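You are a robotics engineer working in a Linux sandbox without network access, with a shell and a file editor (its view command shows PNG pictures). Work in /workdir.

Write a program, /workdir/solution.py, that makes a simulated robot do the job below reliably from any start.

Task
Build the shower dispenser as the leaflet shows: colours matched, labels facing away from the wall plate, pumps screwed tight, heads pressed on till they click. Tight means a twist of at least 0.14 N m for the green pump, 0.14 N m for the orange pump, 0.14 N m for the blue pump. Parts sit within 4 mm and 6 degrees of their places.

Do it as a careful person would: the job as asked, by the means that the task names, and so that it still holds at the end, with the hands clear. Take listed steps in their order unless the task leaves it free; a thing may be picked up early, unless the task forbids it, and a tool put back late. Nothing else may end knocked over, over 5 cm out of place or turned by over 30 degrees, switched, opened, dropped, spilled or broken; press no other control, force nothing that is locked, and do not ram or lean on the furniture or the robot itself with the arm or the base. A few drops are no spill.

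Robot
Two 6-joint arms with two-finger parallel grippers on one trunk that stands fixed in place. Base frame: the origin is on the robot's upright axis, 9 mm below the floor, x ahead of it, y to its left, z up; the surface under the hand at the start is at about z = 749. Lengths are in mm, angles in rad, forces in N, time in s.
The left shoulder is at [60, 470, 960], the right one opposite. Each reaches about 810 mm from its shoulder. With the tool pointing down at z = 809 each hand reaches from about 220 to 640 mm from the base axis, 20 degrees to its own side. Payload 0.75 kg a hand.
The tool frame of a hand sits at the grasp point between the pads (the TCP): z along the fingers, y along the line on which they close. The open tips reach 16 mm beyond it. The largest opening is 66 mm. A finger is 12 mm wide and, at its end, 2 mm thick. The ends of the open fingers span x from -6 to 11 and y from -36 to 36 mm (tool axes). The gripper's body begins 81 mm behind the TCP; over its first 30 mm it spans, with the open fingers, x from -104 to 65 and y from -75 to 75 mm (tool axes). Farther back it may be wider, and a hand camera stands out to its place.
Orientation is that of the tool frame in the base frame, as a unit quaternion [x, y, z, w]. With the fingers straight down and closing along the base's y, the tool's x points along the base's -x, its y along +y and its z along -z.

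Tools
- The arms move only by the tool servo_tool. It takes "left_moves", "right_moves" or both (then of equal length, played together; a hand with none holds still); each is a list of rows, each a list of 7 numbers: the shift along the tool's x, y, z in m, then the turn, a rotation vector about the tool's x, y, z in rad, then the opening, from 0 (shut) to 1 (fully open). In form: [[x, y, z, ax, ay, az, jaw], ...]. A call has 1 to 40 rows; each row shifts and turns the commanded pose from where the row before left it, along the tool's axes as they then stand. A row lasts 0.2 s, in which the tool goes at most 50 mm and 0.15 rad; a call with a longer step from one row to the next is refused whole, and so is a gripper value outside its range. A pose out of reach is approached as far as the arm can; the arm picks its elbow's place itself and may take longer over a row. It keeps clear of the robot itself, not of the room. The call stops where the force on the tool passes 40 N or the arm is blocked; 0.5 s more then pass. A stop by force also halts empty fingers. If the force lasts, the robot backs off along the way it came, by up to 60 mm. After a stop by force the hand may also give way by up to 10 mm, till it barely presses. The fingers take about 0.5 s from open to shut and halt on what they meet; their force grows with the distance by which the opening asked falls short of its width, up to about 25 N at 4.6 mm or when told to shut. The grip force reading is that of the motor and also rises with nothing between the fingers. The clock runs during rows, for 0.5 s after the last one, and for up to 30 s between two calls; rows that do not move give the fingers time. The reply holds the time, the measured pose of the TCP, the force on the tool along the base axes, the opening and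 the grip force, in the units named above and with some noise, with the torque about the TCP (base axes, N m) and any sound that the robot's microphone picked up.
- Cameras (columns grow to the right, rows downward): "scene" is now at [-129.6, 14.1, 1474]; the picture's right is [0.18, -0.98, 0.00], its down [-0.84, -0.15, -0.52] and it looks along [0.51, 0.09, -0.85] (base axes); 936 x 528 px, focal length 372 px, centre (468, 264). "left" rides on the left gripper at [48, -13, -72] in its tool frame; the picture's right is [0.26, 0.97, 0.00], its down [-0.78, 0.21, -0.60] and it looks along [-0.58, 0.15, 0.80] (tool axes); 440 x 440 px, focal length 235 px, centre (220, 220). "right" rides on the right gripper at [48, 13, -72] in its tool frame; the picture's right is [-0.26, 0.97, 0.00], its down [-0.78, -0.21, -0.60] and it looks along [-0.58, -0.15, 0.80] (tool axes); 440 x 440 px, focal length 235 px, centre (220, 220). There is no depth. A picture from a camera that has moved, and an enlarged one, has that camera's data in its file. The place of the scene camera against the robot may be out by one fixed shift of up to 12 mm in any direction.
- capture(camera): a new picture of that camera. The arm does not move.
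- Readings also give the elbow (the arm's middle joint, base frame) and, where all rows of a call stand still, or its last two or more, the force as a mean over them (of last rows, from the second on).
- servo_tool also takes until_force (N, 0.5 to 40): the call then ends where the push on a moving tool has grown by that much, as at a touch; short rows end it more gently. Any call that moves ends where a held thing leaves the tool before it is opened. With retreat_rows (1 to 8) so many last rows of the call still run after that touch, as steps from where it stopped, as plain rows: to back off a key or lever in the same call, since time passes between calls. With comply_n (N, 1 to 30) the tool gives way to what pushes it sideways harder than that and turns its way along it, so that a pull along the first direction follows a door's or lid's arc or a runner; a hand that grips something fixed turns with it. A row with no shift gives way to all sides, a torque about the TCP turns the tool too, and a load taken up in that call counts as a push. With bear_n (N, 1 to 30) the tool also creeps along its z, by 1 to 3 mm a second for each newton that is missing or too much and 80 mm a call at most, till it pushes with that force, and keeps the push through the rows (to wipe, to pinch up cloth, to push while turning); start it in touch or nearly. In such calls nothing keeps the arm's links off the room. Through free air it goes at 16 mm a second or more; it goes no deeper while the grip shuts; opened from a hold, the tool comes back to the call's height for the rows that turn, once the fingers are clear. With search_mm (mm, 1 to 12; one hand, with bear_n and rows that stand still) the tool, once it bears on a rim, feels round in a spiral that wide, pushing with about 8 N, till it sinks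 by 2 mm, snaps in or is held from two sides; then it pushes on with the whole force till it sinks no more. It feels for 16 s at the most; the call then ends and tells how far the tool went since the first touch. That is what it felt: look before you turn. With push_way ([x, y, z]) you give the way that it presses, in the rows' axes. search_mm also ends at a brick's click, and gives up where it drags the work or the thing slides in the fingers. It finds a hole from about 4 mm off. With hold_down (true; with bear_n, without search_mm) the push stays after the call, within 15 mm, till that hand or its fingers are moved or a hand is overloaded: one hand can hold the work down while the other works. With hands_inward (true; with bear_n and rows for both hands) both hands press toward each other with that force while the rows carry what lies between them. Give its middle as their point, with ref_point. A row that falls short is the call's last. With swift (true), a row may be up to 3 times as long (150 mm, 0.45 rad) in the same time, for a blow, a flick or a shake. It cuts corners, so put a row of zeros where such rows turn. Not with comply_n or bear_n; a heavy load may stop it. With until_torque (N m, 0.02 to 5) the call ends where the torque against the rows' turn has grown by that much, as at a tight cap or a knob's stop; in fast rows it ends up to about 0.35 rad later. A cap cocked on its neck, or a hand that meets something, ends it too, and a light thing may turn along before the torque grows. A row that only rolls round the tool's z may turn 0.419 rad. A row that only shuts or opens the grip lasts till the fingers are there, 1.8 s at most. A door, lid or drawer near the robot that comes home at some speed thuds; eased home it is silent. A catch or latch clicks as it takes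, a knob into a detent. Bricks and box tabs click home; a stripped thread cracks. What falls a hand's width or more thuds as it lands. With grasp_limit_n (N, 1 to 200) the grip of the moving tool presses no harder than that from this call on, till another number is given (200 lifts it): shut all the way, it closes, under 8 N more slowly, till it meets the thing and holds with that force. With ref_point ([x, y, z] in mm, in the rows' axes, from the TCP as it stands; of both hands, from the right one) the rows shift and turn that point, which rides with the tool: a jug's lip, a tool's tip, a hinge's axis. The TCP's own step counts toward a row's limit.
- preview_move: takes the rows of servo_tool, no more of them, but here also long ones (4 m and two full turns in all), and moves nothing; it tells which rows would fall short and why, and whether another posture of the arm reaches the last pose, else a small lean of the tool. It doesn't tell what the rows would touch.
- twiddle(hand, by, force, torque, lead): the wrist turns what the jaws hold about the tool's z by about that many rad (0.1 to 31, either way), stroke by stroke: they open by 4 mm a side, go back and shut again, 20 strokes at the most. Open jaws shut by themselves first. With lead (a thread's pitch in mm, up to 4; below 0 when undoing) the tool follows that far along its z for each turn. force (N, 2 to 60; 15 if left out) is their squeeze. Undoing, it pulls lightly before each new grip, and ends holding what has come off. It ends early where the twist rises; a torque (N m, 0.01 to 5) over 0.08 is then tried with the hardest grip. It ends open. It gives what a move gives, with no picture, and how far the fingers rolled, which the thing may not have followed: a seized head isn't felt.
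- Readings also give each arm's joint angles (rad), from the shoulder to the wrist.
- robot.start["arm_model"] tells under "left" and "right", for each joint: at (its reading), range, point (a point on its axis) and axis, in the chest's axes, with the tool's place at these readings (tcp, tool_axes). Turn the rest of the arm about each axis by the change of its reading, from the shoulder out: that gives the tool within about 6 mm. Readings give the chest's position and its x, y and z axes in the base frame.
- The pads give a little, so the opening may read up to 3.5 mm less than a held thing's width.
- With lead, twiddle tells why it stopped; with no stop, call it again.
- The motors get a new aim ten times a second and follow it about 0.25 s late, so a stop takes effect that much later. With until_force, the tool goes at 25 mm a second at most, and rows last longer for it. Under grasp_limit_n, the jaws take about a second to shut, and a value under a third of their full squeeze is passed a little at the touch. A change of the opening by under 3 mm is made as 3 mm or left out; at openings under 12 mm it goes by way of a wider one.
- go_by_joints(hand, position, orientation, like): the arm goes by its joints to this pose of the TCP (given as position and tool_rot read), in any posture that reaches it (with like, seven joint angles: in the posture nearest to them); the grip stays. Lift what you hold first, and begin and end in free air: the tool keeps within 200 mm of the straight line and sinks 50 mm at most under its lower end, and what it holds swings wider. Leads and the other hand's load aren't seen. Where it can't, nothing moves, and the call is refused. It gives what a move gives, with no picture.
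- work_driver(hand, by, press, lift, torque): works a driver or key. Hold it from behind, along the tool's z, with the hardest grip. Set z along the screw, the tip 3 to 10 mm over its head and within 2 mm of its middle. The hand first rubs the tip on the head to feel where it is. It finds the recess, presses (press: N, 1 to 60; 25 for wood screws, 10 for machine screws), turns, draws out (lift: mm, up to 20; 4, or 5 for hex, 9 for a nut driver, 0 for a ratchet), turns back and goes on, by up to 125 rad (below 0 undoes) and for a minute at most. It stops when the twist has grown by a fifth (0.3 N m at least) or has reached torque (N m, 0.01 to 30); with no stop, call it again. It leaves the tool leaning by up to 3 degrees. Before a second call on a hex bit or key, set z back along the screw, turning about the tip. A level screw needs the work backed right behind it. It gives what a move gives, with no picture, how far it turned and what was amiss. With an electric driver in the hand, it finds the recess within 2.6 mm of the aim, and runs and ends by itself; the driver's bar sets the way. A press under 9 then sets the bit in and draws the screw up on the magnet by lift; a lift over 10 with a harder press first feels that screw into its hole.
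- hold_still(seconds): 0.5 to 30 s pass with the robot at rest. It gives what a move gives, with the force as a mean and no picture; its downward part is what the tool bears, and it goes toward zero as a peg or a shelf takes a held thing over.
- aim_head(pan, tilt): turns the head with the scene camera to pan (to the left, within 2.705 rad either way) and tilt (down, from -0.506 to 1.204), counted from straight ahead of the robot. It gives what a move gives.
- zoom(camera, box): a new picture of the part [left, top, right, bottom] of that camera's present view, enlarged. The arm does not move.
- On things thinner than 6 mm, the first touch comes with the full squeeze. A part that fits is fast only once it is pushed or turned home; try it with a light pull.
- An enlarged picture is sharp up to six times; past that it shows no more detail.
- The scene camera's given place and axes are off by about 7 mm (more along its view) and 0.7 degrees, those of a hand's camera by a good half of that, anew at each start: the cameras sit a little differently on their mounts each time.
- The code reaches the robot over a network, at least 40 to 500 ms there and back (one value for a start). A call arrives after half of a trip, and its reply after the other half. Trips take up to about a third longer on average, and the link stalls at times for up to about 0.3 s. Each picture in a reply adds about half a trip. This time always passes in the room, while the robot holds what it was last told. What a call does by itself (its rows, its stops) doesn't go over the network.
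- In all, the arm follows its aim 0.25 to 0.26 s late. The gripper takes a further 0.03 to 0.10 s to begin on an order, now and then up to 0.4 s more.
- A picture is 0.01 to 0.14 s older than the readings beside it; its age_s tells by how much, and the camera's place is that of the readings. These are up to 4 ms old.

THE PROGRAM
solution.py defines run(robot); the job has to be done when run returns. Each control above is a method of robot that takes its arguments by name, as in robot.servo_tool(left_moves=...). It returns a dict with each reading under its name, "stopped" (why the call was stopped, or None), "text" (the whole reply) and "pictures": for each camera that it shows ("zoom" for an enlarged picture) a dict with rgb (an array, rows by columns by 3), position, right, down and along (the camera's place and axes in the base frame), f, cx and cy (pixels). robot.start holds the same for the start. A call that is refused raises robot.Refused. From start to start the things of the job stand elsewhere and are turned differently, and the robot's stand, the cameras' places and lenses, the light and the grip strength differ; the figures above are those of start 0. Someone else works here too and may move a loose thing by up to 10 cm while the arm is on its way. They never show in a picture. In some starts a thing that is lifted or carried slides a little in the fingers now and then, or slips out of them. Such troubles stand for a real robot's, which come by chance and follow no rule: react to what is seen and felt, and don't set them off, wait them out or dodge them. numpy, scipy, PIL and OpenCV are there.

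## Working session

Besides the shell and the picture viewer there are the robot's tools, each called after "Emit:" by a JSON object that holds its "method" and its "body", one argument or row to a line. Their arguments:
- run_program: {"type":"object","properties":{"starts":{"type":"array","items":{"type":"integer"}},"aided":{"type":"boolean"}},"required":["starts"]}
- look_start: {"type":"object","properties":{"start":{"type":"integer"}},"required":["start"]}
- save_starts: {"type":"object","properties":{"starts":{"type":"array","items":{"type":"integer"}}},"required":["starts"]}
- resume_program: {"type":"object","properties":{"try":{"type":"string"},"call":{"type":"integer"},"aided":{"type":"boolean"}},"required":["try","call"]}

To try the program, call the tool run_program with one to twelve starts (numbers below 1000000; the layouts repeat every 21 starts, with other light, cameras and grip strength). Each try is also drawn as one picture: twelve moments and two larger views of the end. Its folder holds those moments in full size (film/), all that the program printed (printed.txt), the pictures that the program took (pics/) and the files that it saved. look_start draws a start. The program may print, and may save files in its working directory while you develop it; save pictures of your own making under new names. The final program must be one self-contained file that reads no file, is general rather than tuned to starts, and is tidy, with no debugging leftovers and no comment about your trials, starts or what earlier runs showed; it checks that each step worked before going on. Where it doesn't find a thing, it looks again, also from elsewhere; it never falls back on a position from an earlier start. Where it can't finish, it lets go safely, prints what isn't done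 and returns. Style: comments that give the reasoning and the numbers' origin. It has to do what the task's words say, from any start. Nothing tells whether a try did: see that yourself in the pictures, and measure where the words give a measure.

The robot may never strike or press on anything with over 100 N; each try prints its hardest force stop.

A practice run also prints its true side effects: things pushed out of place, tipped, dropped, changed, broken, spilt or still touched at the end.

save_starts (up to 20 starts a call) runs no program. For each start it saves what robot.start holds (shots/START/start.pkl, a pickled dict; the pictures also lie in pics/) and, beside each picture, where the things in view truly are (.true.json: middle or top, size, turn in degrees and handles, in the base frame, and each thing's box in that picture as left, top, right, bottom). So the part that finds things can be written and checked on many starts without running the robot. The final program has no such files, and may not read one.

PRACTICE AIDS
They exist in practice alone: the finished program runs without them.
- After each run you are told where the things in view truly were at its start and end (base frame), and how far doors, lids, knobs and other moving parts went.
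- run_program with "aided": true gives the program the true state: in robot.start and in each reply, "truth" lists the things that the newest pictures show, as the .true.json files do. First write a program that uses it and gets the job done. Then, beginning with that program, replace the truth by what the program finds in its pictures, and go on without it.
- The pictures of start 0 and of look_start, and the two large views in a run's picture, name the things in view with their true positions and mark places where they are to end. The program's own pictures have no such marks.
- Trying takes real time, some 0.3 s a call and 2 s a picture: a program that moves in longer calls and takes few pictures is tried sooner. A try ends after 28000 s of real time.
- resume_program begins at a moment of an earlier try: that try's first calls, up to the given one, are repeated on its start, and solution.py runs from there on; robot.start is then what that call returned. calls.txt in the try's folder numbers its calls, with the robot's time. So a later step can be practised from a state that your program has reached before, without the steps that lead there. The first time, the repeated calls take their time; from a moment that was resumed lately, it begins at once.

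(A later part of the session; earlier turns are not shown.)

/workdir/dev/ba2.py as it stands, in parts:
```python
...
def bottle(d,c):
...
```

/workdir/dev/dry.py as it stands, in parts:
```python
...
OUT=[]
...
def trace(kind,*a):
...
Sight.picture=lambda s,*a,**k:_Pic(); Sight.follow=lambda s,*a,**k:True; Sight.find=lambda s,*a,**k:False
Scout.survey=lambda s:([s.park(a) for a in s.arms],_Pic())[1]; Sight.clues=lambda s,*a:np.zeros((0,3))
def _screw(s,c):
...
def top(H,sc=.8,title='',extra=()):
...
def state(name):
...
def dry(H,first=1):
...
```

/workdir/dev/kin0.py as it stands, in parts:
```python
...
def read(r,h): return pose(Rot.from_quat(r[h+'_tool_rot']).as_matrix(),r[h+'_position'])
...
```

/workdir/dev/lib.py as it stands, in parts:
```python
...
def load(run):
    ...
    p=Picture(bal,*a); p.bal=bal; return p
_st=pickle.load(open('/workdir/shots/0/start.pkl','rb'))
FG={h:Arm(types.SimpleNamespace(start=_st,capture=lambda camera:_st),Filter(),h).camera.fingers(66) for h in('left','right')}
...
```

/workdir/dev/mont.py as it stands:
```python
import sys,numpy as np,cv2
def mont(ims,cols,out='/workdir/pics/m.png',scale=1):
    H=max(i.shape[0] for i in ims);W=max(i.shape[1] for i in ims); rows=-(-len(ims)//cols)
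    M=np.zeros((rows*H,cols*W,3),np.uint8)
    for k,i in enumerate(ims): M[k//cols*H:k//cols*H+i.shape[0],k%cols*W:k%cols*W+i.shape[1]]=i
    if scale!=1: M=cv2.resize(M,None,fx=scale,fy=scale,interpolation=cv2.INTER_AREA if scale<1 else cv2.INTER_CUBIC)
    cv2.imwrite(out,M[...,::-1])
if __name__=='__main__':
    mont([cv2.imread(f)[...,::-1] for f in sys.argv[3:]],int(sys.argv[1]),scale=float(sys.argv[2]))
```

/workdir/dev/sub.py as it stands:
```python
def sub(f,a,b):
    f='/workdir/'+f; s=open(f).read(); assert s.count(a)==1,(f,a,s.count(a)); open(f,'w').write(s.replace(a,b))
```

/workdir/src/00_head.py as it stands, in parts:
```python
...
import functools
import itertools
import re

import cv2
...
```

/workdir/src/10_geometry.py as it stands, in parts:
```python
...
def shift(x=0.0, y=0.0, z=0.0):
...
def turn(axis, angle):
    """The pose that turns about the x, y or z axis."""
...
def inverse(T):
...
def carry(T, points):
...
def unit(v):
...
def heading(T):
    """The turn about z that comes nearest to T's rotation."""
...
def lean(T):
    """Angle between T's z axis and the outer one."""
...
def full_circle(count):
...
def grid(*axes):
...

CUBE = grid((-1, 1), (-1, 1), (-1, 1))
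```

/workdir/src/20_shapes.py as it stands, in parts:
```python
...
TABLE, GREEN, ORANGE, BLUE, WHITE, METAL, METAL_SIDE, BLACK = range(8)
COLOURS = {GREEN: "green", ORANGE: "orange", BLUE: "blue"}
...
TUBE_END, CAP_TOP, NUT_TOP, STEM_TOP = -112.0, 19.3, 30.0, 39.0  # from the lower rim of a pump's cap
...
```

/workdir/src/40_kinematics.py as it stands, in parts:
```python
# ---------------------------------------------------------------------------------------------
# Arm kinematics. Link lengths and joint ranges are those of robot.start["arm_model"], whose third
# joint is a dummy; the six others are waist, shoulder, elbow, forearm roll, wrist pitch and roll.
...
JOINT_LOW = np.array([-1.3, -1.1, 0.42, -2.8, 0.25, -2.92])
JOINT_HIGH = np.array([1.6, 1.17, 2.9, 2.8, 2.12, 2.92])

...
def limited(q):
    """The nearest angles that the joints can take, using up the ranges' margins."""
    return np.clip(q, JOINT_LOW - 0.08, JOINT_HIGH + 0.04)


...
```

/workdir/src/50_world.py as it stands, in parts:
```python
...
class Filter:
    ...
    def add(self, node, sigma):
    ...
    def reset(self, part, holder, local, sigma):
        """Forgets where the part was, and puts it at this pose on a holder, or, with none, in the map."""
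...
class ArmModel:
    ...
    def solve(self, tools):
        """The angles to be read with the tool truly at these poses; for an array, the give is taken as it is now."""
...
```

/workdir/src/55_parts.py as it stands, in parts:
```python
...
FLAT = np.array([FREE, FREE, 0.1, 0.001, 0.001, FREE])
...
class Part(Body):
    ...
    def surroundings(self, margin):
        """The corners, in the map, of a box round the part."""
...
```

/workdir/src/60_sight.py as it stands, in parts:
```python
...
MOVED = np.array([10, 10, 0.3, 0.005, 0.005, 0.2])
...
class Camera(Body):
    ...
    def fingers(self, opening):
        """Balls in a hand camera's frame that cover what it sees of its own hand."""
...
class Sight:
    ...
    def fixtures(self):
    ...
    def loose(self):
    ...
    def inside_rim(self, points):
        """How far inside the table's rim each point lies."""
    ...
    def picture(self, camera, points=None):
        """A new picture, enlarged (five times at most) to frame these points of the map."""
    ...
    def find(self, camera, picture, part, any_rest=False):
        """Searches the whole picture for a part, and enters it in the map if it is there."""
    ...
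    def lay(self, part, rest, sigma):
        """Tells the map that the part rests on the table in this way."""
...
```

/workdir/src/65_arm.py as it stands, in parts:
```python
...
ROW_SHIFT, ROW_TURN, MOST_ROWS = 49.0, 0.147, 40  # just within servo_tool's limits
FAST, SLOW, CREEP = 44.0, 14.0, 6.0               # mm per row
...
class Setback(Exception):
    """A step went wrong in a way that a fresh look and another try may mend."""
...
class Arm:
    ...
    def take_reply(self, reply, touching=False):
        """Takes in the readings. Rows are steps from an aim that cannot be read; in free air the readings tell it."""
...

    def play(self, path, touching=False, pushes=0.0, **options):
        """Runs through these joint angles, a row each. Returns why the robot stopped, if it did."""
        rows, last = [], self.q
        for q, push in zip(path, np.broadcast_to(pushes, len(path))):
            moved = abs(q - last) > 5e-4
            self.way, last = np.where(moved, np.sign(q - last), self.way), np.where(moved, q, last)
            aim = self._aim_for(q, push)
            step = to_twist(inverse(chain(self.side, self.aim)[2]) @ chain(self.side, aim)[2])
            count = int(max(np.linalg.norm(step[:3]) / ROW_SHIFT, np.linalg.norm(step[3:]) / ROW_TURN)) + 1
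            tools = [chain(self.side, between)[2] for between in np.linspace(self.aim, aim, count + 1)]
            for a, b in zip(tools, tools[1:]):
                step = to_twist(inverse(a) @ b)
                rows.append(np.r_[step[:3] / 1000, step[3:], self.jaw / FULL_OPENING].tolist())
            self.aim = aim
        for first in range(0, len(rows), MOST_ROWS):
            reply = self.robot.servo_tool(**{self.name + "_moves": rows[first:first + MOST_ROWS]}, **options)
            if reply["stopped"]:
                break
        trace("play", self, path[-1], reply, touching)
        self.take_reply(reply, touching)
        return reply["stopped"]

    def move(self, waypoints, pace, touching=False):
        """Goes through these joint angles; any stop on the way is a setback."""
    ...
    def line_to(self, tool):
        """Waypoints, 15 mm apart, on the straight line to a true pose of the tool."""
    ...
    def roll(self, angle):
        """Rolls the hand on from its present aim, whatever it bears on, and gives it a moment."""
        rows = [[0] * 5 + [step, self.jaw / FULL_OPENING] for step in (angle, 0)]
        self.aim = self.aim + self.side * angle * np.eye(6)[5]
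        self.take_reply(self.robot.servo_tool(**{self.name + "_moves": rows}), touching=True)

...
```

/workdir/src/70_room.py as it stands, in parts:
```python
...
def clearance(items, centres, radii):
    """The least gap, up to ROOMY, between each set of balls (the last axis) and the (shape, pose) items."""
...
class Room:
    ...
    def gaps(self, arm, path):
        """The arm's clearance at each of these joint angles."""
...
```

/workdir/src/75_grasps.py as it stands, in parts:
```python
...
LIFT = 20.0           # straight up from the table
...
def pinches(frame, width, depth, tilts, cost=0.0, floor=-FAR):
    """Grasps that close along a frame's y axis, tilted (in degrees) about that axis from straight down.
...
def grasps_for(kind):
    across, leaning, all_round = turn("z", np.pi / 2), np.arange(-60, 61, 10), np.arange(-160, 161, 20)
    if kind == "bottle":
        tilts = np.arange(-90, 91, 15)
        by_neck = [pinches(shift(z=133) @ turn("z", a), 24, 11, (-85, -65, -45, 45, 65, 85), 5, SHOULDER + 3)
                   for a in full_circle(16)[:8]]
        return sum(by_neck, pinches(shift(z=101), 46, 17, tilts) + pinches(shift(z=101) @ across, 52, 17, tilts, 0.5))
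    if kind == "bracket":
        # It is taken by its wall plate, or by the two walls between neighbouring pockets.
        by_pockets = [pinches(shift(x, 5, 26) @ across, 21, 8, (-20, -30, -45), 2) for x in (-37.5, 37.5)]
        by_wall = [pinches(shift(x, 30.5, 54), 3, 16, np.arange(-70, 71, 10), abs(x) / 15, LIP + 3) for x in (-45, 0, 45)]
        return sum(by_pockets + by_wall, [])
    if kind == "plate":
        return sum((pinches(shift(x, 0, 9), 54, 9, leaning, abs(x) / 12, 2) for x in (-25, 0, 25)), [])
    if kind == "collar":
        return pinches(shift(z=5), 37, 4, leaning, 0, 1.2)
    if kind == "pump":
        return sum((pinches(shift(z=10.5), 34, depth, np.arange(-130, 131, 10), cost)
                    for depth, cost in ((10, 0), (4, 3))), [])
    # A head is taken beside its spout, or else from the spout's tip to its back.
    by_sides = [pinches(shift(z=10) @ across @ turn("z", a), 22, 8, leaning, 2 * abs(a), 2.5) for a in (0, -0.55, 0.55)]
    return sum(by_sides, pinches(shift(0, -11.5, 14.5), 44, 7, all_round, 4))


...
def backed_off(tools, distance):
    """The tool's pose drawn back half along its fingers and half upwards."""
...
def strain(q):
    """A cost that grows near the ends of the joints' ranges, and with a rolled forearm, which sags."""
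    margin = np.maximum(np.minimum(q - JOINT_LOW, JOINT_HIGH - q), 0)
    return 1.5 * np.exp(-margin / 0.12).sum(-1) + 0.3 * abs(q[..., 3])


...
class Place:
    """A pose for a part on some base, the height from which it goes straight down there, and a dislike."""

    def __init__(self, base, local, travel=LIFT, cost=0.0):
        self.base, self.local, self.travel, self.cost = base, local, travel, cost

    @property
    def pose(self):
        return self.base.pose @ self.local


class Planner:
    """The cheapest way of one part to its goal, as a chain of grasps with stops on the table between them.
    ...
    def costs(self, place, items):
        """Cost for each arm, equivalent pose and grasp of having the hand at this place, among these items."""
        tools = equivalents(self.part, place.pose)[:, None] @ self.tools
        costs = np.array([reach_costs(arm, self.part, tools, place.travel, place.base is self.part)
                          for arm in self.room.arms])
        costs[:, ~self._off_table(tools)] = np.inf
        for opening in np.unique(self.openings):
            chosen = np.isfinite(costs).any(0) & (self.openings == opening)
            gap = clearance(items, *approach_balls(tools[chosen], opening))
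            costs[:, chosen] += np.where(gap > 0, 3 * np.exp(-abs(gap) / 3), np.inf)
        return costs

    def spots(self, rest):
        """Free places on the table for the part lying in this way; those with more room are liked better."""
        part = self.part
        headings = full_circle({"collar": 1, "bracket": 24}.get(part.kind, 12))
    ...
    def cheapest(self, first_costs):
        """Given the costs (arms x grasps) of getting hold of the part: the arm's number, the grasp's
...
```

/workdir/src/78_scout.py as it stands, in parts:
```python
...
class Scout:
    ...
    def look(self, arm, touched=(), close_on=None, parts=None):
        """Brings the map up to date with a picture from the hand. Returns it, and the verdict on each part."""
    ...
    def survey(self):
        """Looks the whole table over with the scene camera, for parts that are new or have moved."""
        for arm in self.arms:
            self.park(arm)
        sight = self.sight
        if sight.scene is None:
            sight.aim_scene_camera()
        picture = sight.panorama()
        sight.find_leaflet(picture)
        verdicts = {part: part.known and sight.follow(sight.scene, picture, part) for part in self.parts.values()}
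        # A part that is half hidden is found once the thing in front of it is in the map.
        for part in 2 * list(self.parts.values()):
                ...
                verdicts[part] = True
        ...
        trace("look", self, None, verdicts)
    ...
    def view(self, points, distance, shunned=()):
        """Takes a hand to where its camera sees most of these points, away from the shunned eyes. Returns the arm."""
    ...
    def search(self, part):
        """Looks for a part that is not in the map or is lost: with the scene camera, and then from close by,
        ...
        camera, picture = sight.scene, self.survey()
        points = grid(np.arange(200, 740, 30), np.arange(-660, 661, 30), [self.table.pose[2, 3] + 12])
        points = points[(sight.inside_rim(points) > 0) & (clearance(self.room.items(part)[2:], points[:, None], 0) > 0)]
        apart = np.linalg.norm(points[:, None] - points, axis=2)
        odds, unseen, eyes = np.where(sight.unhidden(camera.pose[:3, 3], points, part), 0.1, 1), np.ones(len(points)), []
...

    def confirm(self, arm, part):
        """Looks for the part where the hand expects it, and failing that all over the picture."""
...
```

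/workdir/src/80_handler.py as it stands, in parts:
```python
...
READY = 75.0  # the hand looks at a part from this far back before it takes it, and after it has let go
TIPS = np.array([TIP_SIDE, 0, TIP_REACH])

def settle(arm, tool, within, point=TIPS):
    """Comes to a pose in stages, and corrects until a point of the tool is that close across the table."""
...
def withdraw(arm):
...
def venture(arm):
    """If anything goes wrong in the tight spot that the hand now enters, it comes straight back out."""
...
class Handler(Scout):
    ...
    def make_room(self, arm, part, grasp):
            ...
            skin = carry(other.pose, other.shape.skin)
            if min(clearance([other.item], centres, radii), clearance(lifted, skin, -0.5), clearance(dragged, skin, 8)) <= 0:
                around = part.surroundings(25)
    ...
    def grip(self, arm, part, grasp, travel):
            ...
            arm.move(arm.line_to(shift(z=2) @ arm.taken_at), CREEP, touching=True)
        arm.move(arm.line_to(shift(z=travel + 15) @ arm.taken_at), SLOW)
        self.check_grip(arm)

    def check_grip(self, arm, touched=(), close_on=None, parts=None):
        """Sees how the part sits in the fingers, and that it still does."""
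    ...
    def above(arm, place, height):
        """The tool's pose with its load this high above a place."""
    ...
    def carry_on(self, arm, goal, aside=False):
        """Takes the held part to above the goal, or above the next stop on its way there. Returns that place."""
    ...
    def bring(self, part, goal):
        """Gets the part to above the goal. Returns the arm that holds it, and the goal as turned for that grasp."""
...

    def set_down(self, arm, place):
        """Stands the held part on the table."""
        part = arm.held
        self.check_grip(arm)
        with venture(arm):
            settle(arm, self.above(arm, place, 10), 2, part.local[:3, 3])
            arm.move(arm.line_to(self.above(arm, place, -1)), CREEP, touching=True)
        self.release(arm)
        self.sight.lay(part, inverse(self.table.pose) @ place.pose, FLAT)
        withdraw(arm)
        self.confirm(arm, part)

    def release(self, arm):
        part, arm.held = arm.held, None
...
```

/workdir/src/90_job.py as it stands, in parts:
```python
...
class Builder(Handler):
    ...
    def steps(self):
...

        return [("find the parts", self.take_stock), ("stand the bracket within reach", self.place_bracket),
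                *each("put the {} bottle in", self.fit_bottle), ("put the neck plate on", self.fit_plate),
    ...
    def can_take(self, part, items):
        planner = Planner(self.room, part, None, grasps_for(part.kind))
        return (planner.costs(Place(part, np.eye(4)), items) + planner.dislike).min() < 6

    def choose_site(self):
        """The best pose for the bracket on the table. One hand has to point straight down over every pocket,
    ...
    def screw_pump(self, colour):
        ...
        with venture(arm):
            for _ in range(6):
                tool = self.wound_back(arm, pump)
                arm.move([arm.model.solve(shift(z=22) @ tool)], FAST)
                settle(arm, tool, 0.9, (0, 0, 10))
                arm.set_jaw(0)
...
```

```bash
cd /workdir && rm -rf src_v4 && cp -r src src_v4 && cd dev && python3 - <<'E'
from sub import sub
# grasps
sub('src/75_grasps.py','''        return sum((pinches(shift(z=10.5), 34, depth, np.arange(-130, 131, 10), cost)
                    for depth, cost in ((10, 0), (4, 3))), [])
''','''        # It is taken across its cap, or, with no room on one side, by the cap's edge from top to bottom.
        by_sides = [pinches(shift(z=10.5), 34, depth, np.arange(-130, 131, 10), cost) for depth, cost in ((10, 0), (4, 3))]
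        return sum(by_sides, pinches(shift(z=CAP_TOP / 2) @ turn("x", np.pi / 2), CAP_TOP, -9, (60, 120), 4))
''')
sub('src/75_grasps.py','''    """A pose for a part on some base, the height from which it goes straight down there, and a dislike."""

    def __init__(self, base, local, travel=LIFT, cost=0.0):
        self.base, self.local, self.travel, self.cost = base, local, travel, cost
''','''    """A pose for a part on some base, the height from which it goes straight down there, a dislike,
    and the place to which it is then slid, if any."""

    def __init__(self, base, local, travel=LIFT, cost=0.0, then=None):
        self.base, self.local, self.travel, self.cost, self.then = base, local, travel, cost, then
''')
sub('src/75_grasps.py','''3 * np.exp(-abs(gap) / 3), np.inf)
        return costs
''','''3 * np.exp(-abs(gap) / 3), np.inf)
        return np.maximum(costs, self.costs(place.then, items)) if place.then else costs

    def least_cost(self, place, items):
        return (self.costs(place, items) + self.dislike).min()
''')
# search
sub('src/78_scout.py','''        points = grid(np.arange(200, 740, 30), np.arange(-660, 661, 30), [self.table.pose[2, 3] + 12])
        points = points[(sight.inside_rim(points) > 0) & (clearance(self.room.items(part)[2:], points[:, None], 0) > 0)]
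''','''        points = grid(np.r_[185:230:15, 230:740:30], np.arange(-660, 661, 30), [self.table.pose[2, 3] + 12])
        # The deck hides 60 mm of the table from the scene camera, and no hand gets behind the leaflet.
        points = points[(sight.inside_rim(points + (60, 0, 0)) > 0)
                        & (clearance(self.room.items(part), points[:, None], 0) > 0)
                        & (clearance(sight.fixtures(), points[:, None] + (0, 0, 90), 0) > 0)]
''')
sub('src/78_scout.py','''    def confirm(self, arm, part):''','''    def examine(self, part):
        """Finds a part anew from close by; from afar, a small one may be mixed up with what it touches."""
        arm = self.view(carry(part.pose, part.shape.skin), 150 + part.shape.reach)
        pictures = self.look(arm)[0], self.sight.picture(arm.camera, part.surroundings(35))
        if any(self.sight.find(arm.camera, picture, part, any_rest=True) for picture in pictures[::-1]):
            self.lost.discard(part)
        else:
            self.lost.add(part)
            self.search(part)

    def confirm(self, arm, part):''')
# handler
sub('src/80_handler.py','''        arm.move(arm.line_to(shift(z=travel + 15) @ arm.taken_at), SLOW)
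        self.check_grip(arm)
''','''        # It goes straight up, unless something overhangs it; then it leaves the way that the hand came.
        upright, slanted = arm.line_to(shift(z=travel + 15) @ arm.taken_at), arm.line_to(backed_off(arm.taken_at, 45))
        tight = travel == LIFT and self.room.gaps(arm, upright[1:]).min() < min(self.room.gaps(arm, slanted[1:]).min(), 5)
        arm.move(slanted if tight else upright, SLOW)
        self.check_grip(arm)
''')
sub('src/80_handler.py','''    def set_down(self, arm, place):
        """Stands the held part on the table."""
        part = arm.held
        self.check_grip(arm)
        with venture(arm):
            settle(arm, self.above(arm, place, 10), 2, part.local[:3, 3])
            arm.move(arm.line_to(self.above(arm, place, -1)), CREEP, touching=True)
        self.release(arm)
        self.sight.lay(part, inverse(self.table.pose) @ place.pose, FLAT)
        withdraw(arm)
        self.confirm(arm, part)
''','''    def lower(self, arm, place, height):
        self.check_grip(arm)
        with venture(arm):
            settle(arm, self.above(arm, place, 10), 2, arm.held.local[:3, 3])
            arm.move(arm.line_to(self.above(arm, place, height)), CREEP, touching=True)

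    def set_down(self, arm, place):
        """Stands the held part on the table."""
        part = arm.held
        self.lower(arm, place, -1)
        self.release(arm)
        self.sight.lay(part, inverse(self.table.pose) @ place.pose, FLAT)
        withdraw(arm)
        self.confirm(arm, part)

    def choose_push(self, part, bottle):
        """The stroke of a bottle's flat side that leaves the part easiest to take, however it turns on
        the way: the place at which the bottle starts, its stroke, and the way that the part goes."""
        taking, pushing = (Planner(self.room, thing, None, grasps_for(thing.kind)) for thing in (part, bottle))
        items, table, best = self.room.items(part, bottle), self.table.pose, (np.inf, None)
        middle, skin = carry(part.pose, part.anchor), carry(part.pose, part.shape.skin)
        for angle, length in grid(full_circle(24), np.arange(40, 240, 25)):
            along = turn("z", angle)
            ways = np.linspace(0, length, 6)[:, None] * along[:3, 0]
            behind = ((skin - middle) @ along[:3, 0]).min() - PUSH_GAP - bottle.shape.corners[-1, 0]
            start = shift(*(middle - table[:3, 3])[:2]) @ along @ shift(x=behind)
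            if (min(clearance(items, carry(table @ start, bottle.shape.skin) + ways[:, None], 6).min(),
                    clearance(items, middle + ways[2:], 20)) < 0 or self.sight.inside_rim(middle + ways[-1]) < 50):
                continue
            ends = [shift(*middle + ways[-1]) @ turn("z", a) @ shift(*-middle) @ part.pose for a in full_circle(7)]
            cost = length / 100 + np.mean([min(taking.least_cost(Place(self.table, inverse(table) @ end), items), 15)
                                           for end in ends])
            for side in full_circle(4):
                place = None
                for way in ways[::-1]:
                    place = Place(self.table, shift(*way) @ start @ turn("z", side), then=place)
                if cost < best[0]:
                    option = cost + pushing.least_cost(place, items) / 4, (place, ways[-1])
                    best = min(best, option, key=lambda option: option[0])
        if best[1] is None:
            raise Setback(f"the {part.name} can be neither taken nor pushed")
        trace("say", "NUDGE", part.name, part.pose[:2, 3], best[1][1], "%.1f" % best[0])
        return best[1]

    def push_free(self, part, bottle):
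        """Shoves a part to where a hand can take it, with a bottle, which reaches farther down than the fingers."""
        start, stroke = self.choose_push(part, bottle)
        arm, place = self.bring(bottle, start)
        self.lower(arm, place, 3)
        self.lost.add(part)
        end = shift(*stroke) @ self.above(arm, place, 3)
        with venture(arm):
            arm.move(arm.line_to(end), CREEP, touching=True)
        self.kalman.reset(part, None, shift(*stroke - PUSH_GAP * unit(stroke)) @ part.pose, MOVED)
        arm.move(arm.line_to(shift(*(0, 0, 35) - 15 * unit(stroke)) @ end), SLOW)
        self.set_down(arm, self.carry_on(arm, self.destinations[bottle], aside=True))
        self.examine(part)
''')
sub('src/80_handler.py','''TIPS = np''','''PUSH_GAP = 10.0  # between a part and the bottle that comes down to push it
TIPS = np''')
sub('src/80_handler.py','''the place at which the bottle starts, its stroke, and the way that the part goes."""''','''the place at which the bottle starts, and the way that it goes."""''')
sub('src/90_job.py','''        planner = Planner(self.room, part, None, grasps_for(part.kind))
        return (planner.costs(Place(part, np.eye(4)), items) + planner.dislike).min() < 6
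''','''        return Planner(self.room, part, None, grasps_for(part.kind)).least_cost(Place(part, np.eye(4)), items) < 6
''')
E
cat > t2.py <<'E'
from dry import *
for n in [0,1,2,3,4,5,6,7,'041_start8/state_079.pkl',9,10,11,12,13,15,16]:
    H=state('start%d'%n if isinstance(n,int) else n); o=[]
    fixed=H.room.items(*H.sight.loose())
    for p in H.sight.loose():
        pl=Planner(H.room,p,None,grasps_for(p.kind)); c=pl.least_cost(Place(p,np.eye(4)),fixed); c2=pl.least_cost(Place(p,np.eye(4)),pl.items)
        if c2>3.5: o.append('%s %.1f/%.1f (%d)'%(p.name,c,c2,np.isfinite(pl.costs(Place(p,np.eye(4)),fixed)).sum()))
    print(n,'; '.join(o))
E
python3 t2.py
```

```text
0 blue pump 3.9/3.9 (26)
1 bracket 9.5/inf (5)
2 bracket 5.2/5.3 (4); orange head inf/inf (0)
3 orange collar 0.4/inf (70)
4 
5 
6 
7 blue pump 0.2/4.1 (246); blue head 2.5/inf (7)
041_start8/state_079.pkl green pump 4.4/4.4 (2)
9 orange collar 0.6/inf (88)
10 blue head 3.7/3.7 (2)
11 orange head 1.3/5.6 (15)
12 blue pump 0.1/4.1 (272); blue head inf/inf (0)
13 green pump 0.1/4.4 (162)
15 orange pump 0.1/4.1 (245); orange head inf/inf (0); blue head inf/inf (0)
16 bracket 4.8/5.1 (4)
```

```bash
cd /workdir/dev && python3 - <<'E'
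from sub import sub
sub('src/90_job.py','''    def choose_site(self):''','''    def hemmed_in(self):
        """The small parts that are hard to take, even when all that can be taken is out of the way."""
        left = [part for part in self.sight.loose() if part.kind in ("collar", "pump", "head")]
        while True:
            gone = set(self.sight.loose()) - set(left)
            free = [part for part in left if self.can_take(part, self.room.items(part, *gone))]
            if not free:
                return left
            left = [part for part in left if part not in free]

    def free_parts(self):
        """Pushes hemmed-in parts into the open while the bottles are still loose to do it with."""
        for part in self.hemmed_in():
            self.examine(part)
        for colour in 2 * list(COLOURS)[::-1]:
            for part in self.hemmed_in()[:1]:
                self.push_free(part, self.parts["bottle", colour])

    def choose_site(self):''')
sub('src/90_job.py','''("find the parts", self.take_stock), ("stand''','''("find the parts", self.take_stock), ("get at the parts", self.free_parts),
                ("stand''')
E
sed -i 's/^Scout.survey=/Scout.examine=lambda s,p:(s.view(carry(p.pose,p.shape.skin),150+p.shape.reach),s.lost.discard(p))\nScout.survey=/' dry.py
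W=200 python3 dry.py start2 start15 start3 041_start8/state_079.pkl
```

```text
start2 FAILED get at the parts 0s relays 0 SETBACK no hand can get a view ['free_parts', '<lambda>', 'view'];
start15 FAILED get at the parts 0s relays 0 SETBACK no hand can get a view ['free_parts', '<lambda>', 'view'];Traceback (most recent call last):
  File "/workdir/dev/dry.py", line 57, in <module>
    H=state(name); t=time.time(); a=top(H,.5,name); r=dry(H)
                                                      ~~~^^^
  File "/workdir/dev/dry.py", line 50, in dry
    try: action()
         ~~~~~~^^
  File "/workdir/src/90_job.py", line 152, in place_bracket
    self.put_aside(part)
    ~~~~~~~~~~~~~~^^^^^^
  File "/workdir/src/80_handler.py", line 92, in put_aside
    arm = self.pick(part, self.destinations[part], aside=True)
  File "/workdir/src/80_handler.py", line 102, in pick
    arm, grasp = self.choose_grasp(part, goal, aside, 2 if seen else 0.2)
                 ~~~~~~~~~~~~~~~~~^^^^^^^^^^^^^^^^^^^^^^^^^^^^^^^^^^^^^^^
  File "/workdir/src/80_handler.py", line 62, in choose_grasp
    number, choice, _ = planner.cheapest(costs.min(1))
                        ~~~~~~~~~~~~~~~~^^^^^^^^^^^^^^
  File "/workdir/src/75_grasps.py", line 175, in cheapest
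    goal_costs = self.costs(self.goal, [] if self.aside else self.items).min(1)
                 ~~~~~~~~~~^^^^^^^^^^^^^^^^^^^^^^^^^^^^^^^^^^^^^^^^^^^^^
  File "/workdir/src/75_grasps.py", line 148, in costs
    return np.maximum(costs, self.costs(place.then, items)) if place.then else costs
                                                               ^^^^^^^^^^
AttributeError: 'Place' object has no attribute 'then'
```

```bash
cd /workdir/dev && python3 - <<'E'
from sub import sub
sub('src/78_scout.py','''        for arm in self.arms:
            # The middle is to show above the fingertips, a quarter of the way down the picture.
            tools, ahead = attitudes.copy(), carry(arm.camera.local, distance * unit(np.array([0, -0.35, 1])))
            tools[:, :3, 3] = middle - tools[:, :3, :3] @ ahead
            q = arm.model.solve(tools)
            costs = strain(q) + 0.5 * np.linalg.norm((q - arm.q) * (2, 1, 1, 1, 1, 0.6), axis=1)
''','''        for arm, farther in itertools.product(self.arms, (0, 60, 130)):
            # The middle is to show above the fingertips, a quarter of the way down the picture.
            tools, ahead = attitudes.copy(), carry(arm.camera.local, (distance + farther) * unit(np.array([0, -0.35, 1])))
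            tools[:, :3, 3] = middle - tools[:, :3, :3] @ ahead
            q = arm.model.solve(tools)
            costs = strain(q) + 0.5 * np.linalg.norm((q - arm.q) * (2, 1, 1, 1, 1, 0.6), axis=1) + farther / 25
''')
E
echo "Place.then = None" >> hook.py
W=200 python3 dry.py start2 start15 start3 041_start8/state_079.pkl
```

```text
start2 ok 27s relays 5 NUDGE orange head [ 611.7 -165.5] [  55.6 -207.7    0. ] 3.6; SITE 11.234012900531472 [340. 120.] -90.00000000000001; ASIDE orange collar; ASIDE green pump;
start15 ok 59s relays 17 NUDGE orange head [ 638.6 -465. ] [ -29.8 -111.1    0. ] 1.7; NUDGE blue head [ 696.1 -332.4] [ 45.  -77.9   0. ] 5.8; NUDGE blue head [ 736.1 -401.7] [ -0. -40.   0.] 4.1; NUDGE blue head [ 736.1 -431.7] [ -29.8 -111.1    0. ] 3.8; SITE 4.647089553647704 [420. 260.] -30.00000000000003; ASIDE green collar;
start3 ok 29s relays 5 SITE 5.926699379256632 [380. 120.] 59.99999999999999; ASIDE plate; ASIDE blue pump; SETBACK no grasp takes the orange head to its place ['fit_head', 'fit', 'bring', 'pick', 'choose_grasp', 'cheapest'];
041_start8/state_079.pkl ok 36s relays 4 SITE 5.3955352005334705 [ 360. -100.] 119.99999999999999; ASIDE plate;
```

```bash
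cd /workdir/dev && cat > t2.py <<'E'
from dry import *
H=state('start3'); p=H.parts['head',ORANGE]
def rep():
    pl=Planner(H.room,p,None,grasps_for(p.kind)); c=pl.costs(Place(p,np.eye(4)),[]); c2=pl.costs(Place(p,np.eye(4)),pl.items)
    print(p.pose[:3,3],np.degrees(heading(p.pose)),lean(p.pose))
    np.set_printoptions(precision=2)
    for a,e,g in zip(*np.nonzero(np.isfinite(c))):
        tool=p.pose@pl.tools[g]; print(a,g,'%.1f %.1f %.1f'%(c[a,e,g],c2[a,e,g],pl.dislike[g]),tool[:3,2],H.arms[a].model.solve(tool))
rep(); a=top(H,.8,'3'); dry(H); rep(); print('\n'.join(OUT[-12:]))
mont([a,top(H,.8,'3 end'),top(state('start15'),.8,'15'),top(state('start2'),.8,'2')],2)
E
python3 t2.py
```

```text
[614.6 -61.4 734.7] 89.18450657418191 0.00034333813629912395
1 105 1.9 2.0 1.1 [ 0.43  0.26 -0.87] [ 0.64  1.17  0.71 -0.04  0.71  0.18]
1 106 2.5 inf 1.1 [ 0.55  0.33 -0.77] [ 0.65  1.06  1.04 -0.18  0.33 -2.82]
1 107 1.8 inf 1.1 [ 0.55  0.33 -0.77] [ 0.65  1.07  1.01 -0.16  0.35  0.3 ]
[614.59 -61.4  734.69] 89.18082882113241 0.0003449249532035537
1 105 1.9 2.0 1.1 [ 0.43  0.26 -0.87] [ 0.64  1.17  0.71 -0.04  0.71  0.18]
1 106 2.5 inf 1.1 [ 0.55  0.33 -0.77] [ 0.65  1.06  1.04 -0.18  0.33 -2.82]
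1 107 1.8 inf 1.1 [ 0.55  0.33 -0.77] [ 0.65  1.07  1.01 -0.16  0.35  0.3 ]
 bring blue pump GOAL [418.86 184.15 876.8 ] 60
 plan green head right w 22 at [ 379.56 -198.02  753.54] tilt 20 q [ 0.81  0.72  1.6  -0.24  1.06 -0.62] cost 0.6
 plan green head right w 22 at [ 379.56 -198.02  753.54] tilt 20 q [ 0.81  0.72  1.6  -0.24  1.06 -0.62] cost 0.2
 bring green head GOAL [343.86  54.24 903.  ] 60
 plan orange head right w 22 at [611.84 -63.02 755.29] tilt 30 q [ 0.64  1.17  0.71 -0.04  0.71  0.18] cost 2.4
SETBACK no grasp takes the orange head to its place ['fit_head', 'fit', 'bring', 'pick', 'choose_grasp', 'cheapest']
 plan blue head right w 22 at [ 399.63 -315.93  753.34] tilt 0 q [ 0.41  0.49  2.02  0.05  0.6  -1.33] cost 0.5
 plan blue head right w 22 at [ 399.63 -315.93  753.34] tilt 0 q [ 0.41  0.49  2.02  0.05  0.6  -1.33] cost 0.1
 bring blue head relay [ 310.  -110.   734.8] 30
 plan blue head left w 22 at [ 309.37 -108.98  755.26] tilt 20 q [ 1.19  1.03  0.95 -0.09  0.81  0.21] cost 1.2
 plan blue head left w 22 at [ 309.37 -108.98  755.26] tilt 20 q [ 1.19  1.03  0.95 -0.09  0.81  0.21] cost 0.7
 bring blue head GOAL [418.84 184.13 903.02] 60
```

View /workdir/pics/m.png

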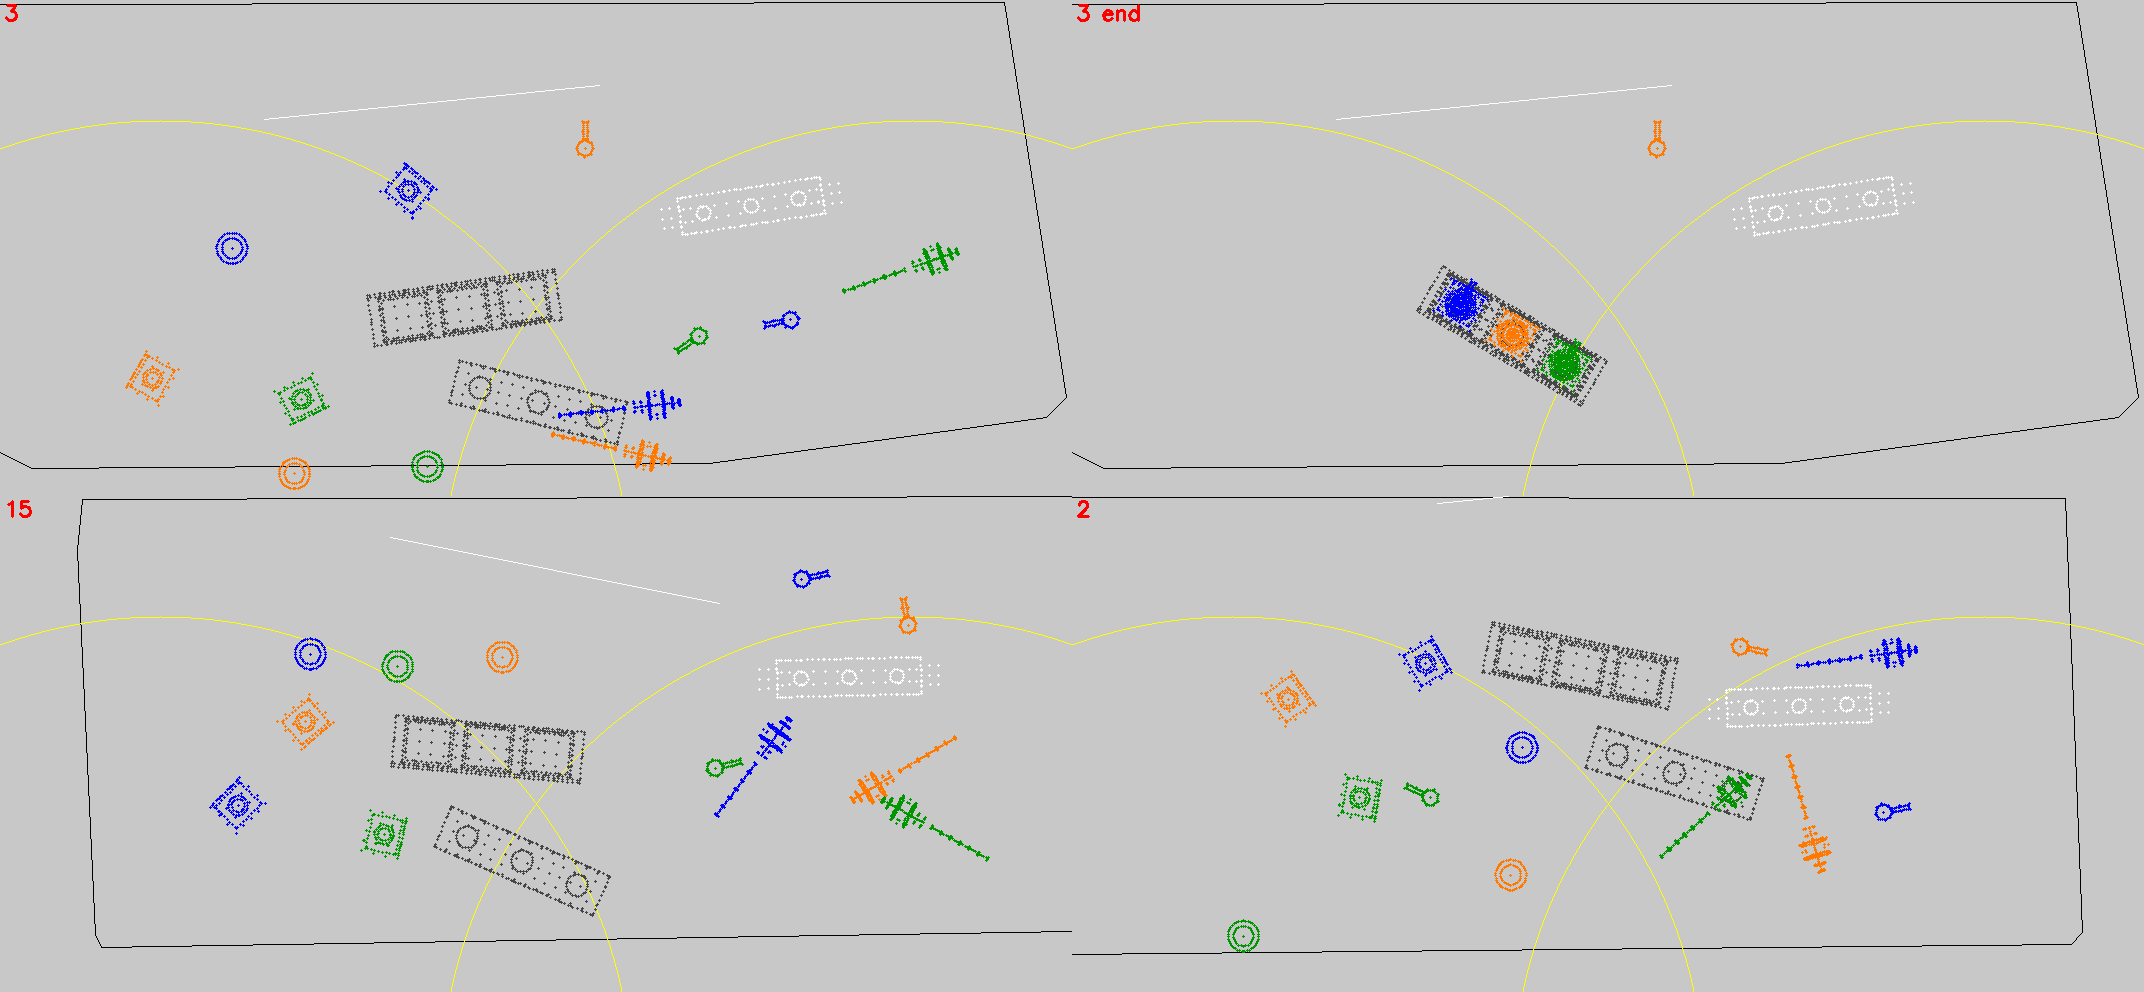

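```bash
cd /workdir/dev && python3 - <<'E'
from sub import sub
import pickle
m=pickle.load(open('/workdir/shots/0/start.pkl','rb'))['arm_model']['right']
print([j['range'] for j in m['joints']] if 'joints' in m else m)
sub('src/40_kinematics.py','1.6, 1.17, 2.9','1.6, 1.2, 2.9')
sub('src/75_grasps.py','''    return 1.5 * np.exp(-margin / 0.12).sum(-1) + 0.3 * abs(q[..., 3])''','''    return (1.5 * np.exp(-margin / 0.12) + 6 * np.exp(-margin / 0.02)).sum(-1) + 0.3 * abs(q[..., 3])''')
sub('src/75_grasps.py','''            costs[:, chosen] += np.where(gap > 0, 3 * np.exp(-abs(gap) / 3), np.inf)''','''            costs[:, chosen] += np.interp(gap, (-2.5, 0, 3, 10), (15, 3, 1, 0), left=np.inf)''')
sub('src/80_handler.py','''min(clearance([other.item], centres, radii), clearance(lifted''','''min(clearance([other.item], centres, radii - 1), clearance(lifted''')
s=open('/workdir/src/80_handler.py').read()
a=s.index('    def choose_push'); b=s.index('    def release')
s=s[:a]+'''    def choose_push(self, part, bottle):
        """The stroke of a bottle's flat side that leaves the part easiest to take, however it turns on
        the way: the place at which the bottle starts and the way that it goes, or None if no stroke helps."""
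        taking, pushing = (Planner(self.room, thing, None, grasps_for(thing.kind)) for thing in (part, bottle))
        items, table = self.room.items(part, bottle), self.table.pose
        middle, skin = carry(part.pose, part.anchor), carry(part.pose, part.shape.skin)

        def hardship(way, angle):
            end = shift(*middle + way) @ turn("z", angle) @ shift(*-middle) @ part.pose
            return min(taking.least_cost(Place(self.table, inverse(table) @ end), items), 20)

        best = hardship(0, 0), None
        for angle, length in grid(full_circle(24), np.arange(40, 270, 25)):
            along = turn("z", angle)
            ways = np.linspace(0, length, 6)[:, None] * along[:3, 0]
            behind = ((skin - middle) @ along[:3, 0]).min() - PUSH_GAP - bottle.shape.corners[-1, 0]
            start = shift(*(middle - table[:3, 3])[:2]) @ along @ shift(x=behind)
            if (min(clearance(items, carry(table @ start, bottle.shape.skin) + ways[:, None], 6).min(),
                    clearance(items, middle + ways[2:], 20)) < 0 or self.sight.inside_rim(middle + ways[-1]) < 50):
                continue
            cost = length / 150 + np.mean([hardship(ways[-1], a) for a in full_circle(7)])
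            for side in full_circle(4) if cost < best[0] else ():
                place = None
                for way in ways[::-1]:
                    place = Place(self.table, shift(*way) @ start @ turn("z", side), then=place)
                best = min(best, (cost + pushing.least_cost(place, items) / 4, (place, ways[-1])), key=first)
        return best[1]

    def push_free(self, part):
        """Shoves a part into the open with a bottle, which reaches lower than the fingers. Returns whether it did."""
        bottles = [thing for thing in self.sight.loose() if thing.kind == "bottle"]
        bottle = min(bottles, key=lambda thing: np.linalg.norm((thing.pose - part.pose)[:3, 3]), default=None)
        if not (push := bottle and self.choose_push(part, bottle)):
            return False
        start, stroke = push
        trace("say", "NUDGE", part.name, part.pose[:2, 3], stroke)
        arm, place = self.bring(bottle, start)
        self.lower(arm, place, 3)
        self.lost.add(part)
        end = shift(*stroke) @ self.above(arm, place, 3)
        with venture(arm):
            arm.move(arm.line_to(end), CREEP, touching=True)
        self.kalman.reset(part, None, shift(*stroke - PUSH_GAP * unit(stroke)) @ part.pose, MOVED)
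        arm.move(arm.line_to(shift(z=35) @ shift(*-15 * unit(stroke)) @ end), SLOW)
        self.set_down(arm, self.carry_on(arm, self.destinations[bottle], aside=True))
        self.examine(part)
        return True

'''+s[b:]
open('/workdir/src/80_handler.py','w').write(s)
sub('src/90_job.py','''        for colour in 2 * list(COLOURS)[::-1]:
            for part in self.hemmed_in()[:1]:
                self.push_free(part, self.parts["bottle", colour])
''','''        for _ in range(6):
            if not any(self.push_free(part) for part in self.hemmed_in()):
                break
''')
sub('src/00_head.py','import itertools\n','import itertools\nimport operator\n')
sub('src/10_geometry.py','''CUBE = grid((-1, 1), (-1, 1), (-1, 1))
''','''CUBE = grid((-1, 1), (-1, 1), (-1, 1))
by_cost = operator.itemgetter(0)  # orders tuples that begin with a cost
''')
E
cd .. && sed -i 's/key=lambda option: option\[0\]/key=by_cost/; s/key=first)/key=by_cost)/' src/*.py && cd dev && W=200 python3 dry.py start2 start15 start3 041_start8/state_079.pkl
```

```text
{'at': [0.78173, 0.40719, 0.0, 1.30027, 0.00105, 1.45281, 0.77667], 'range': [[-3.05433, 3.05433], [-1.81514, 1.22173], [0.0, 0.0], [0.03491, 3.10669], [-3.05433, 3.05433], [-1.8326, 2.19911], [-3.05433, 3.05433]], 'point': [[60.0, -470.0, -48.1], [60.0, -470.0, 0.0], [60.0, -470.0, 0.0], [183.1, -347.8, 251.9], [323.7, -208.2, 224.6], [394.0, -138.4, 211.0], [392.6, -139.7, 106.3]], 'axis': [[0.0, 0.0, 1.0], [-0.7046, 0.7096, 0.0], [0.0, 0.0, 0.0], [-0.7046, 0.7096, 0.0], [0.703, 0.698, -0.1363], [-0.7045, 0.7097, 0.001], [-0.0139, -0.0124, -0.9998]], 'slides': [False, False, False, False, False, False, False], 'tcp': [391.3, -140.8, 11.3], 'tool_axes': [[-0.9999, -0.0042, 0.0132], [-0.0043, 0.9999, -0.0123], [-0.0131, -0.0124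, -0.9998]]}
start2 ok 26s relays 5 NUDGE orange head [ 611.7 -165.5] [  55.6 -207.7    0. ]; SITE 11.154185822507513 [340. 120.] -90.00000000000001; ASIDE orange collar; ASIDE green pump;
start15 ok 36s relays 6 NUDGE orange head [ 638.6 -465. ] [ -29.8 -111.1    0. ]; NUDGE blue head [ 696.1 -332.4] [-152.  152.    0.]; SITE 5.037830070802551 [340. 120.] 90.0; ASIDE plate;
start3 ok 30s relays 6 SITE 5.914400281082992 [380. 120.] 59.99999999999999; ASIDE plate; ASIDE blue pump;
041_start8/state_079.pkl ok 32s relays 4 SITE 5.334818129654542 [ 360. -100.] 119.99999999999999; ASIDE plate;
```

```bash
cd /workdir/dev && python3 - <<'E'
from sub import sub
sub('src/40_kinematics.py','JOINT_HIGH + 0.04)','JOINT_HIGH + 0.02)')
sub('src/65_arm.py','''    def play(self, path,''','''    def _send(self, rows, **options):
        try:
            return self.robot.servo_tool(**{self.name + "_moves": rows}, **options)
        except self.robot.Refused as refusal:
            self.take_reply(self.robot.hold_still(seconds=0.5))
            raise Setback(f"the {self.name} arm refused a move: {refusal}") from refusal

    def play(self, path,''')
sub('src/65_arm.py','''self.robot.servo_tool(**{self.name + "_moves": rows[first:first + MOST_ROWS]}, **options)''','''self._send(rows[first:first + MOST_ROWS], **options)''')
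sub('src/65_arm.py','''self.take_reply(self.robot.servo_tool(**{self.name + "_moves": rows}), touching=True)''','''self.take_reply(self._send(rows), touching=True)''')
sub('src/80_handler.py','''        number, choice, _ = planner.cheapest(costs.min(1))
''','''        try:
            number, choice, _ = planner.cheapest(costs.min(1))
        except Setback:
            self.examine(part)  # the next try is not to fail on the same mistake in the map
            raise
''')
E
cd .. && python3 dev/build.py && cat dev/s.py dev/g.sh
```

```text
2648 lines
"""s.py runprefix : short summary of each run"""
import sys,glob,re,collections
for run in sorted(glob.glob('/workdir/runs/%s*'%sys.argv[1])):
    L=open(run+'/trace.txt').read().split('\n'); hops=collections.Counter(); out=[]; rel=0
    for l in L:
        w=l.split()
        if 'FEED' in l: hops[''.join(x[:2] for x in l.split('FEED')[1].split('[')[0].split())]+=1
        elif ' relay ' in l: rel+=1
        elif re.search('SETBACK|Error|TIGHT|thud|crack',l): out.append('\n  '+w[0]+' '+re.sub(r'stopped in row.*?: |\(the readings.*?one|<|servo_tool|None|, .stops so far.*?N.','',' '.join(w[2:])).replace("'",'')[:170]+'\n  ')
        elif re.search('ASIDE|SEARCH|SITE',l): out.append(w[0]+' '+' '.join(w[2:])[:48]+'; ')
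    print(run[14:],'relays',rel,'hops',{k:v for k,v in hops.items() if v>(5 if 'pu' in k else 2)},L[-2][:10],L[-2][-8:]); print(re.sub(r'\n\s*\n','\n','  '+''.join(out)).strip('\n').rstrip())
#!/bin/bash
# g.sh run [pattern]
r=$(ls -d /workdir/runs/*$1* | tail -1); grep -E "${2:-FEED|DOWN|RESULT|LOST|STAGE|gripped|bring|Setback|Error|  <}" $r/trace.txt | cut -c1-${W:-200}
```

Emit:
{"method": "run_program", "body": {
  "starts": [15,8],
  "aided": true
}}

```text
start 15: the program ran to its end; ended at 2448 s after 1322 calls; force stops 0; side effects: none; picture: runs/042_start15/film.png
truly, at the start (base frame, mm): dispenser bracket middle [482.0, 63.0, 783.0], turned 85.0 degrees; shampoo bottle middle [377.0, 192.0, 821.0], turned -12.0 degrees; green collar middle [586.0, 175.0, 753.0], turned 76.0 degrees; conditioner bottle middle [517.0, 290.0, 821.0], turned -49.0 degrees; orange collar middle [597.0, 45.0, 753.0], turned 45.0 degrees; body wash bottle middle [413.0, 374.0, 821.0], turned 135.0 degrees; blue collar middle [601.0, 284.0, 753.0], turned -140.0 degrees; neck plate middle [343.0, 21.0, 756.0], turned 66.0 degrees; green pump middle [382.0, -494.0, 760.0], turned 171.0 degrees; green pump head middle [461.0, -231.0, 757.0], turned 14.0 degrees; orange pump middle [458.0, -454.0, 760.0], turned -128.0 degrees; orange pump head middle [647.0, -458.0, 757.0], turned 100.0 degrees; blue pump middle [460.0, -266.0, 760.0], turned -148.0 degrees; blue pump head middle [696.0, -339.0, 757.0], turned 13.0 degrees
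truly, at the end (base frame, mm): dispenser bracket middle [349.0, 122.0, 783.0], turned 84.0 degrees; shampoo bottle middle [344.0, 47.0, 825.0], turned 84.0 degrees; green collar middle [344.0, 47.0, 876.0], turned 129.0 degrees; conditioner bottle middle [351.0, 122.0, 825.0], turned 83.0 degrees; orange collar middle [352.0, 122.0, 876.0], turned -6.0 degrees; body wash bottle middle [360.0, 197.0, 825.0], turned 83.0 degrees; blue collar middle [359.0, 196.0, 876.0], turned 155.0 degrees; neck plate middle [351.0, 121.0, 863.0], turned -96.0 degrees; green pump middle [344.0, 47.0, 845.0], turned -60.0 degrees; green pump head middle [355.0, 45.0, 921.0], turned 81.0 degrees; orange pump middle [351.0, 122.0, 845.0], turned 161.0 degrees; orange pump head middle [363.0, 121.0, 921.0], turned 85.0 degrees; blue pump middle [360.0, 197.0, 845.0], turned -126.0 degrees; blue pump head middle [371.0, 195.0, 921.0], turned 84.0 degrees
Trying to put the blue pump in: the blue pump does not go in
Trying to press the green head on: the green head does not go in
Trying to press the green head on: the green head does not go in
Trying to press the green head on: the green head does not go in
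Trying to press the green head on: the green head does not go in
The dispenser is built.

start 8: the program ran to its end; ended at 1324 s after 748 calls; force stops 0; side effects: none; picture: runs/042_start8/film.png
truly, at the start (base frame, mm): dispenser bracket middle [553.0, -83.0, 776.0], turned 104.0 degrees; shampoo bottle middle [593.0, 234.0, 813.0], turned -6.0 degrees; green collar middle [412.0, 137.0, 745.0], turned -20.0 degrees; conditioner bottle middle [341.0, 225.0, 813.0], turned -8.0 degrees; orange collar middle [418.0, 335.0, 745.0], turned -57.0 degrees; body wash bottle middle [558.0, 89.0, 813.0], turned -165.0 degrees; blue collar middle [646.0, 385.0, 745.0], turned -7.0 degrees; neck plate middle [333.0, -12.0, 749.0], turned 113.0 degrees; green pump head middle [532.0, -278.0, 750.0], turned -99.0 degrees; orange pump middle [326.0, -256.0, 753.0], turned -58.0 degrees; orange pump head middle [390.0, -544.0, 750.0], turned -32.0 degrees; blue pump middle [385.0, -378.0, 753.0], turned -175.0 degrees; blue pump head middle [554.0, -521.0, 750.0], turned 70.0 degrees
truly, at the end (base frame, mm): dispenser bracket middle [366.0, -101.0, 776.0], turned 120.0 degrees; shampoo bottle middle [405.0, -166.0, 817.0], turned 119.0 degrees; green collar middle [406.0, -166.0, 868.0], turned -133.0 degrees; conditioner bottle middle [368.0, -101.0, 817.0], turned 119.0 degrees; orange collar middle [369.0, -101.0, 868.0], turned 41.0 degrees; body wash bottle middle [331.0, -35.0, 817.0], turned 119.0 degrees; blue collar middle [330.0, -35.0, 868.0], turned -67.0 degrees; neck plate middle [368.0, -100.0, 856.0], turned -60.0 degrees; green pump middle [405.0, -166.0, 838.0], turned -108.0 degrees; green pump head middle [415.0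, -160.0, 913.0], turned 121.0 degrees; orange pump middle [368.0, -101.0, 838.0], turned -176.0 degrees; orange pump head middle [378.0, -95.0, 913.0], turned 119.0 degrees; blue pump middle [331.0, -35.0, 838.0], turned 160.0 degrees; blue pump head middle [341.0, -29.0, 913.0], turned 119.0 degrees
The dispenser is built.
```

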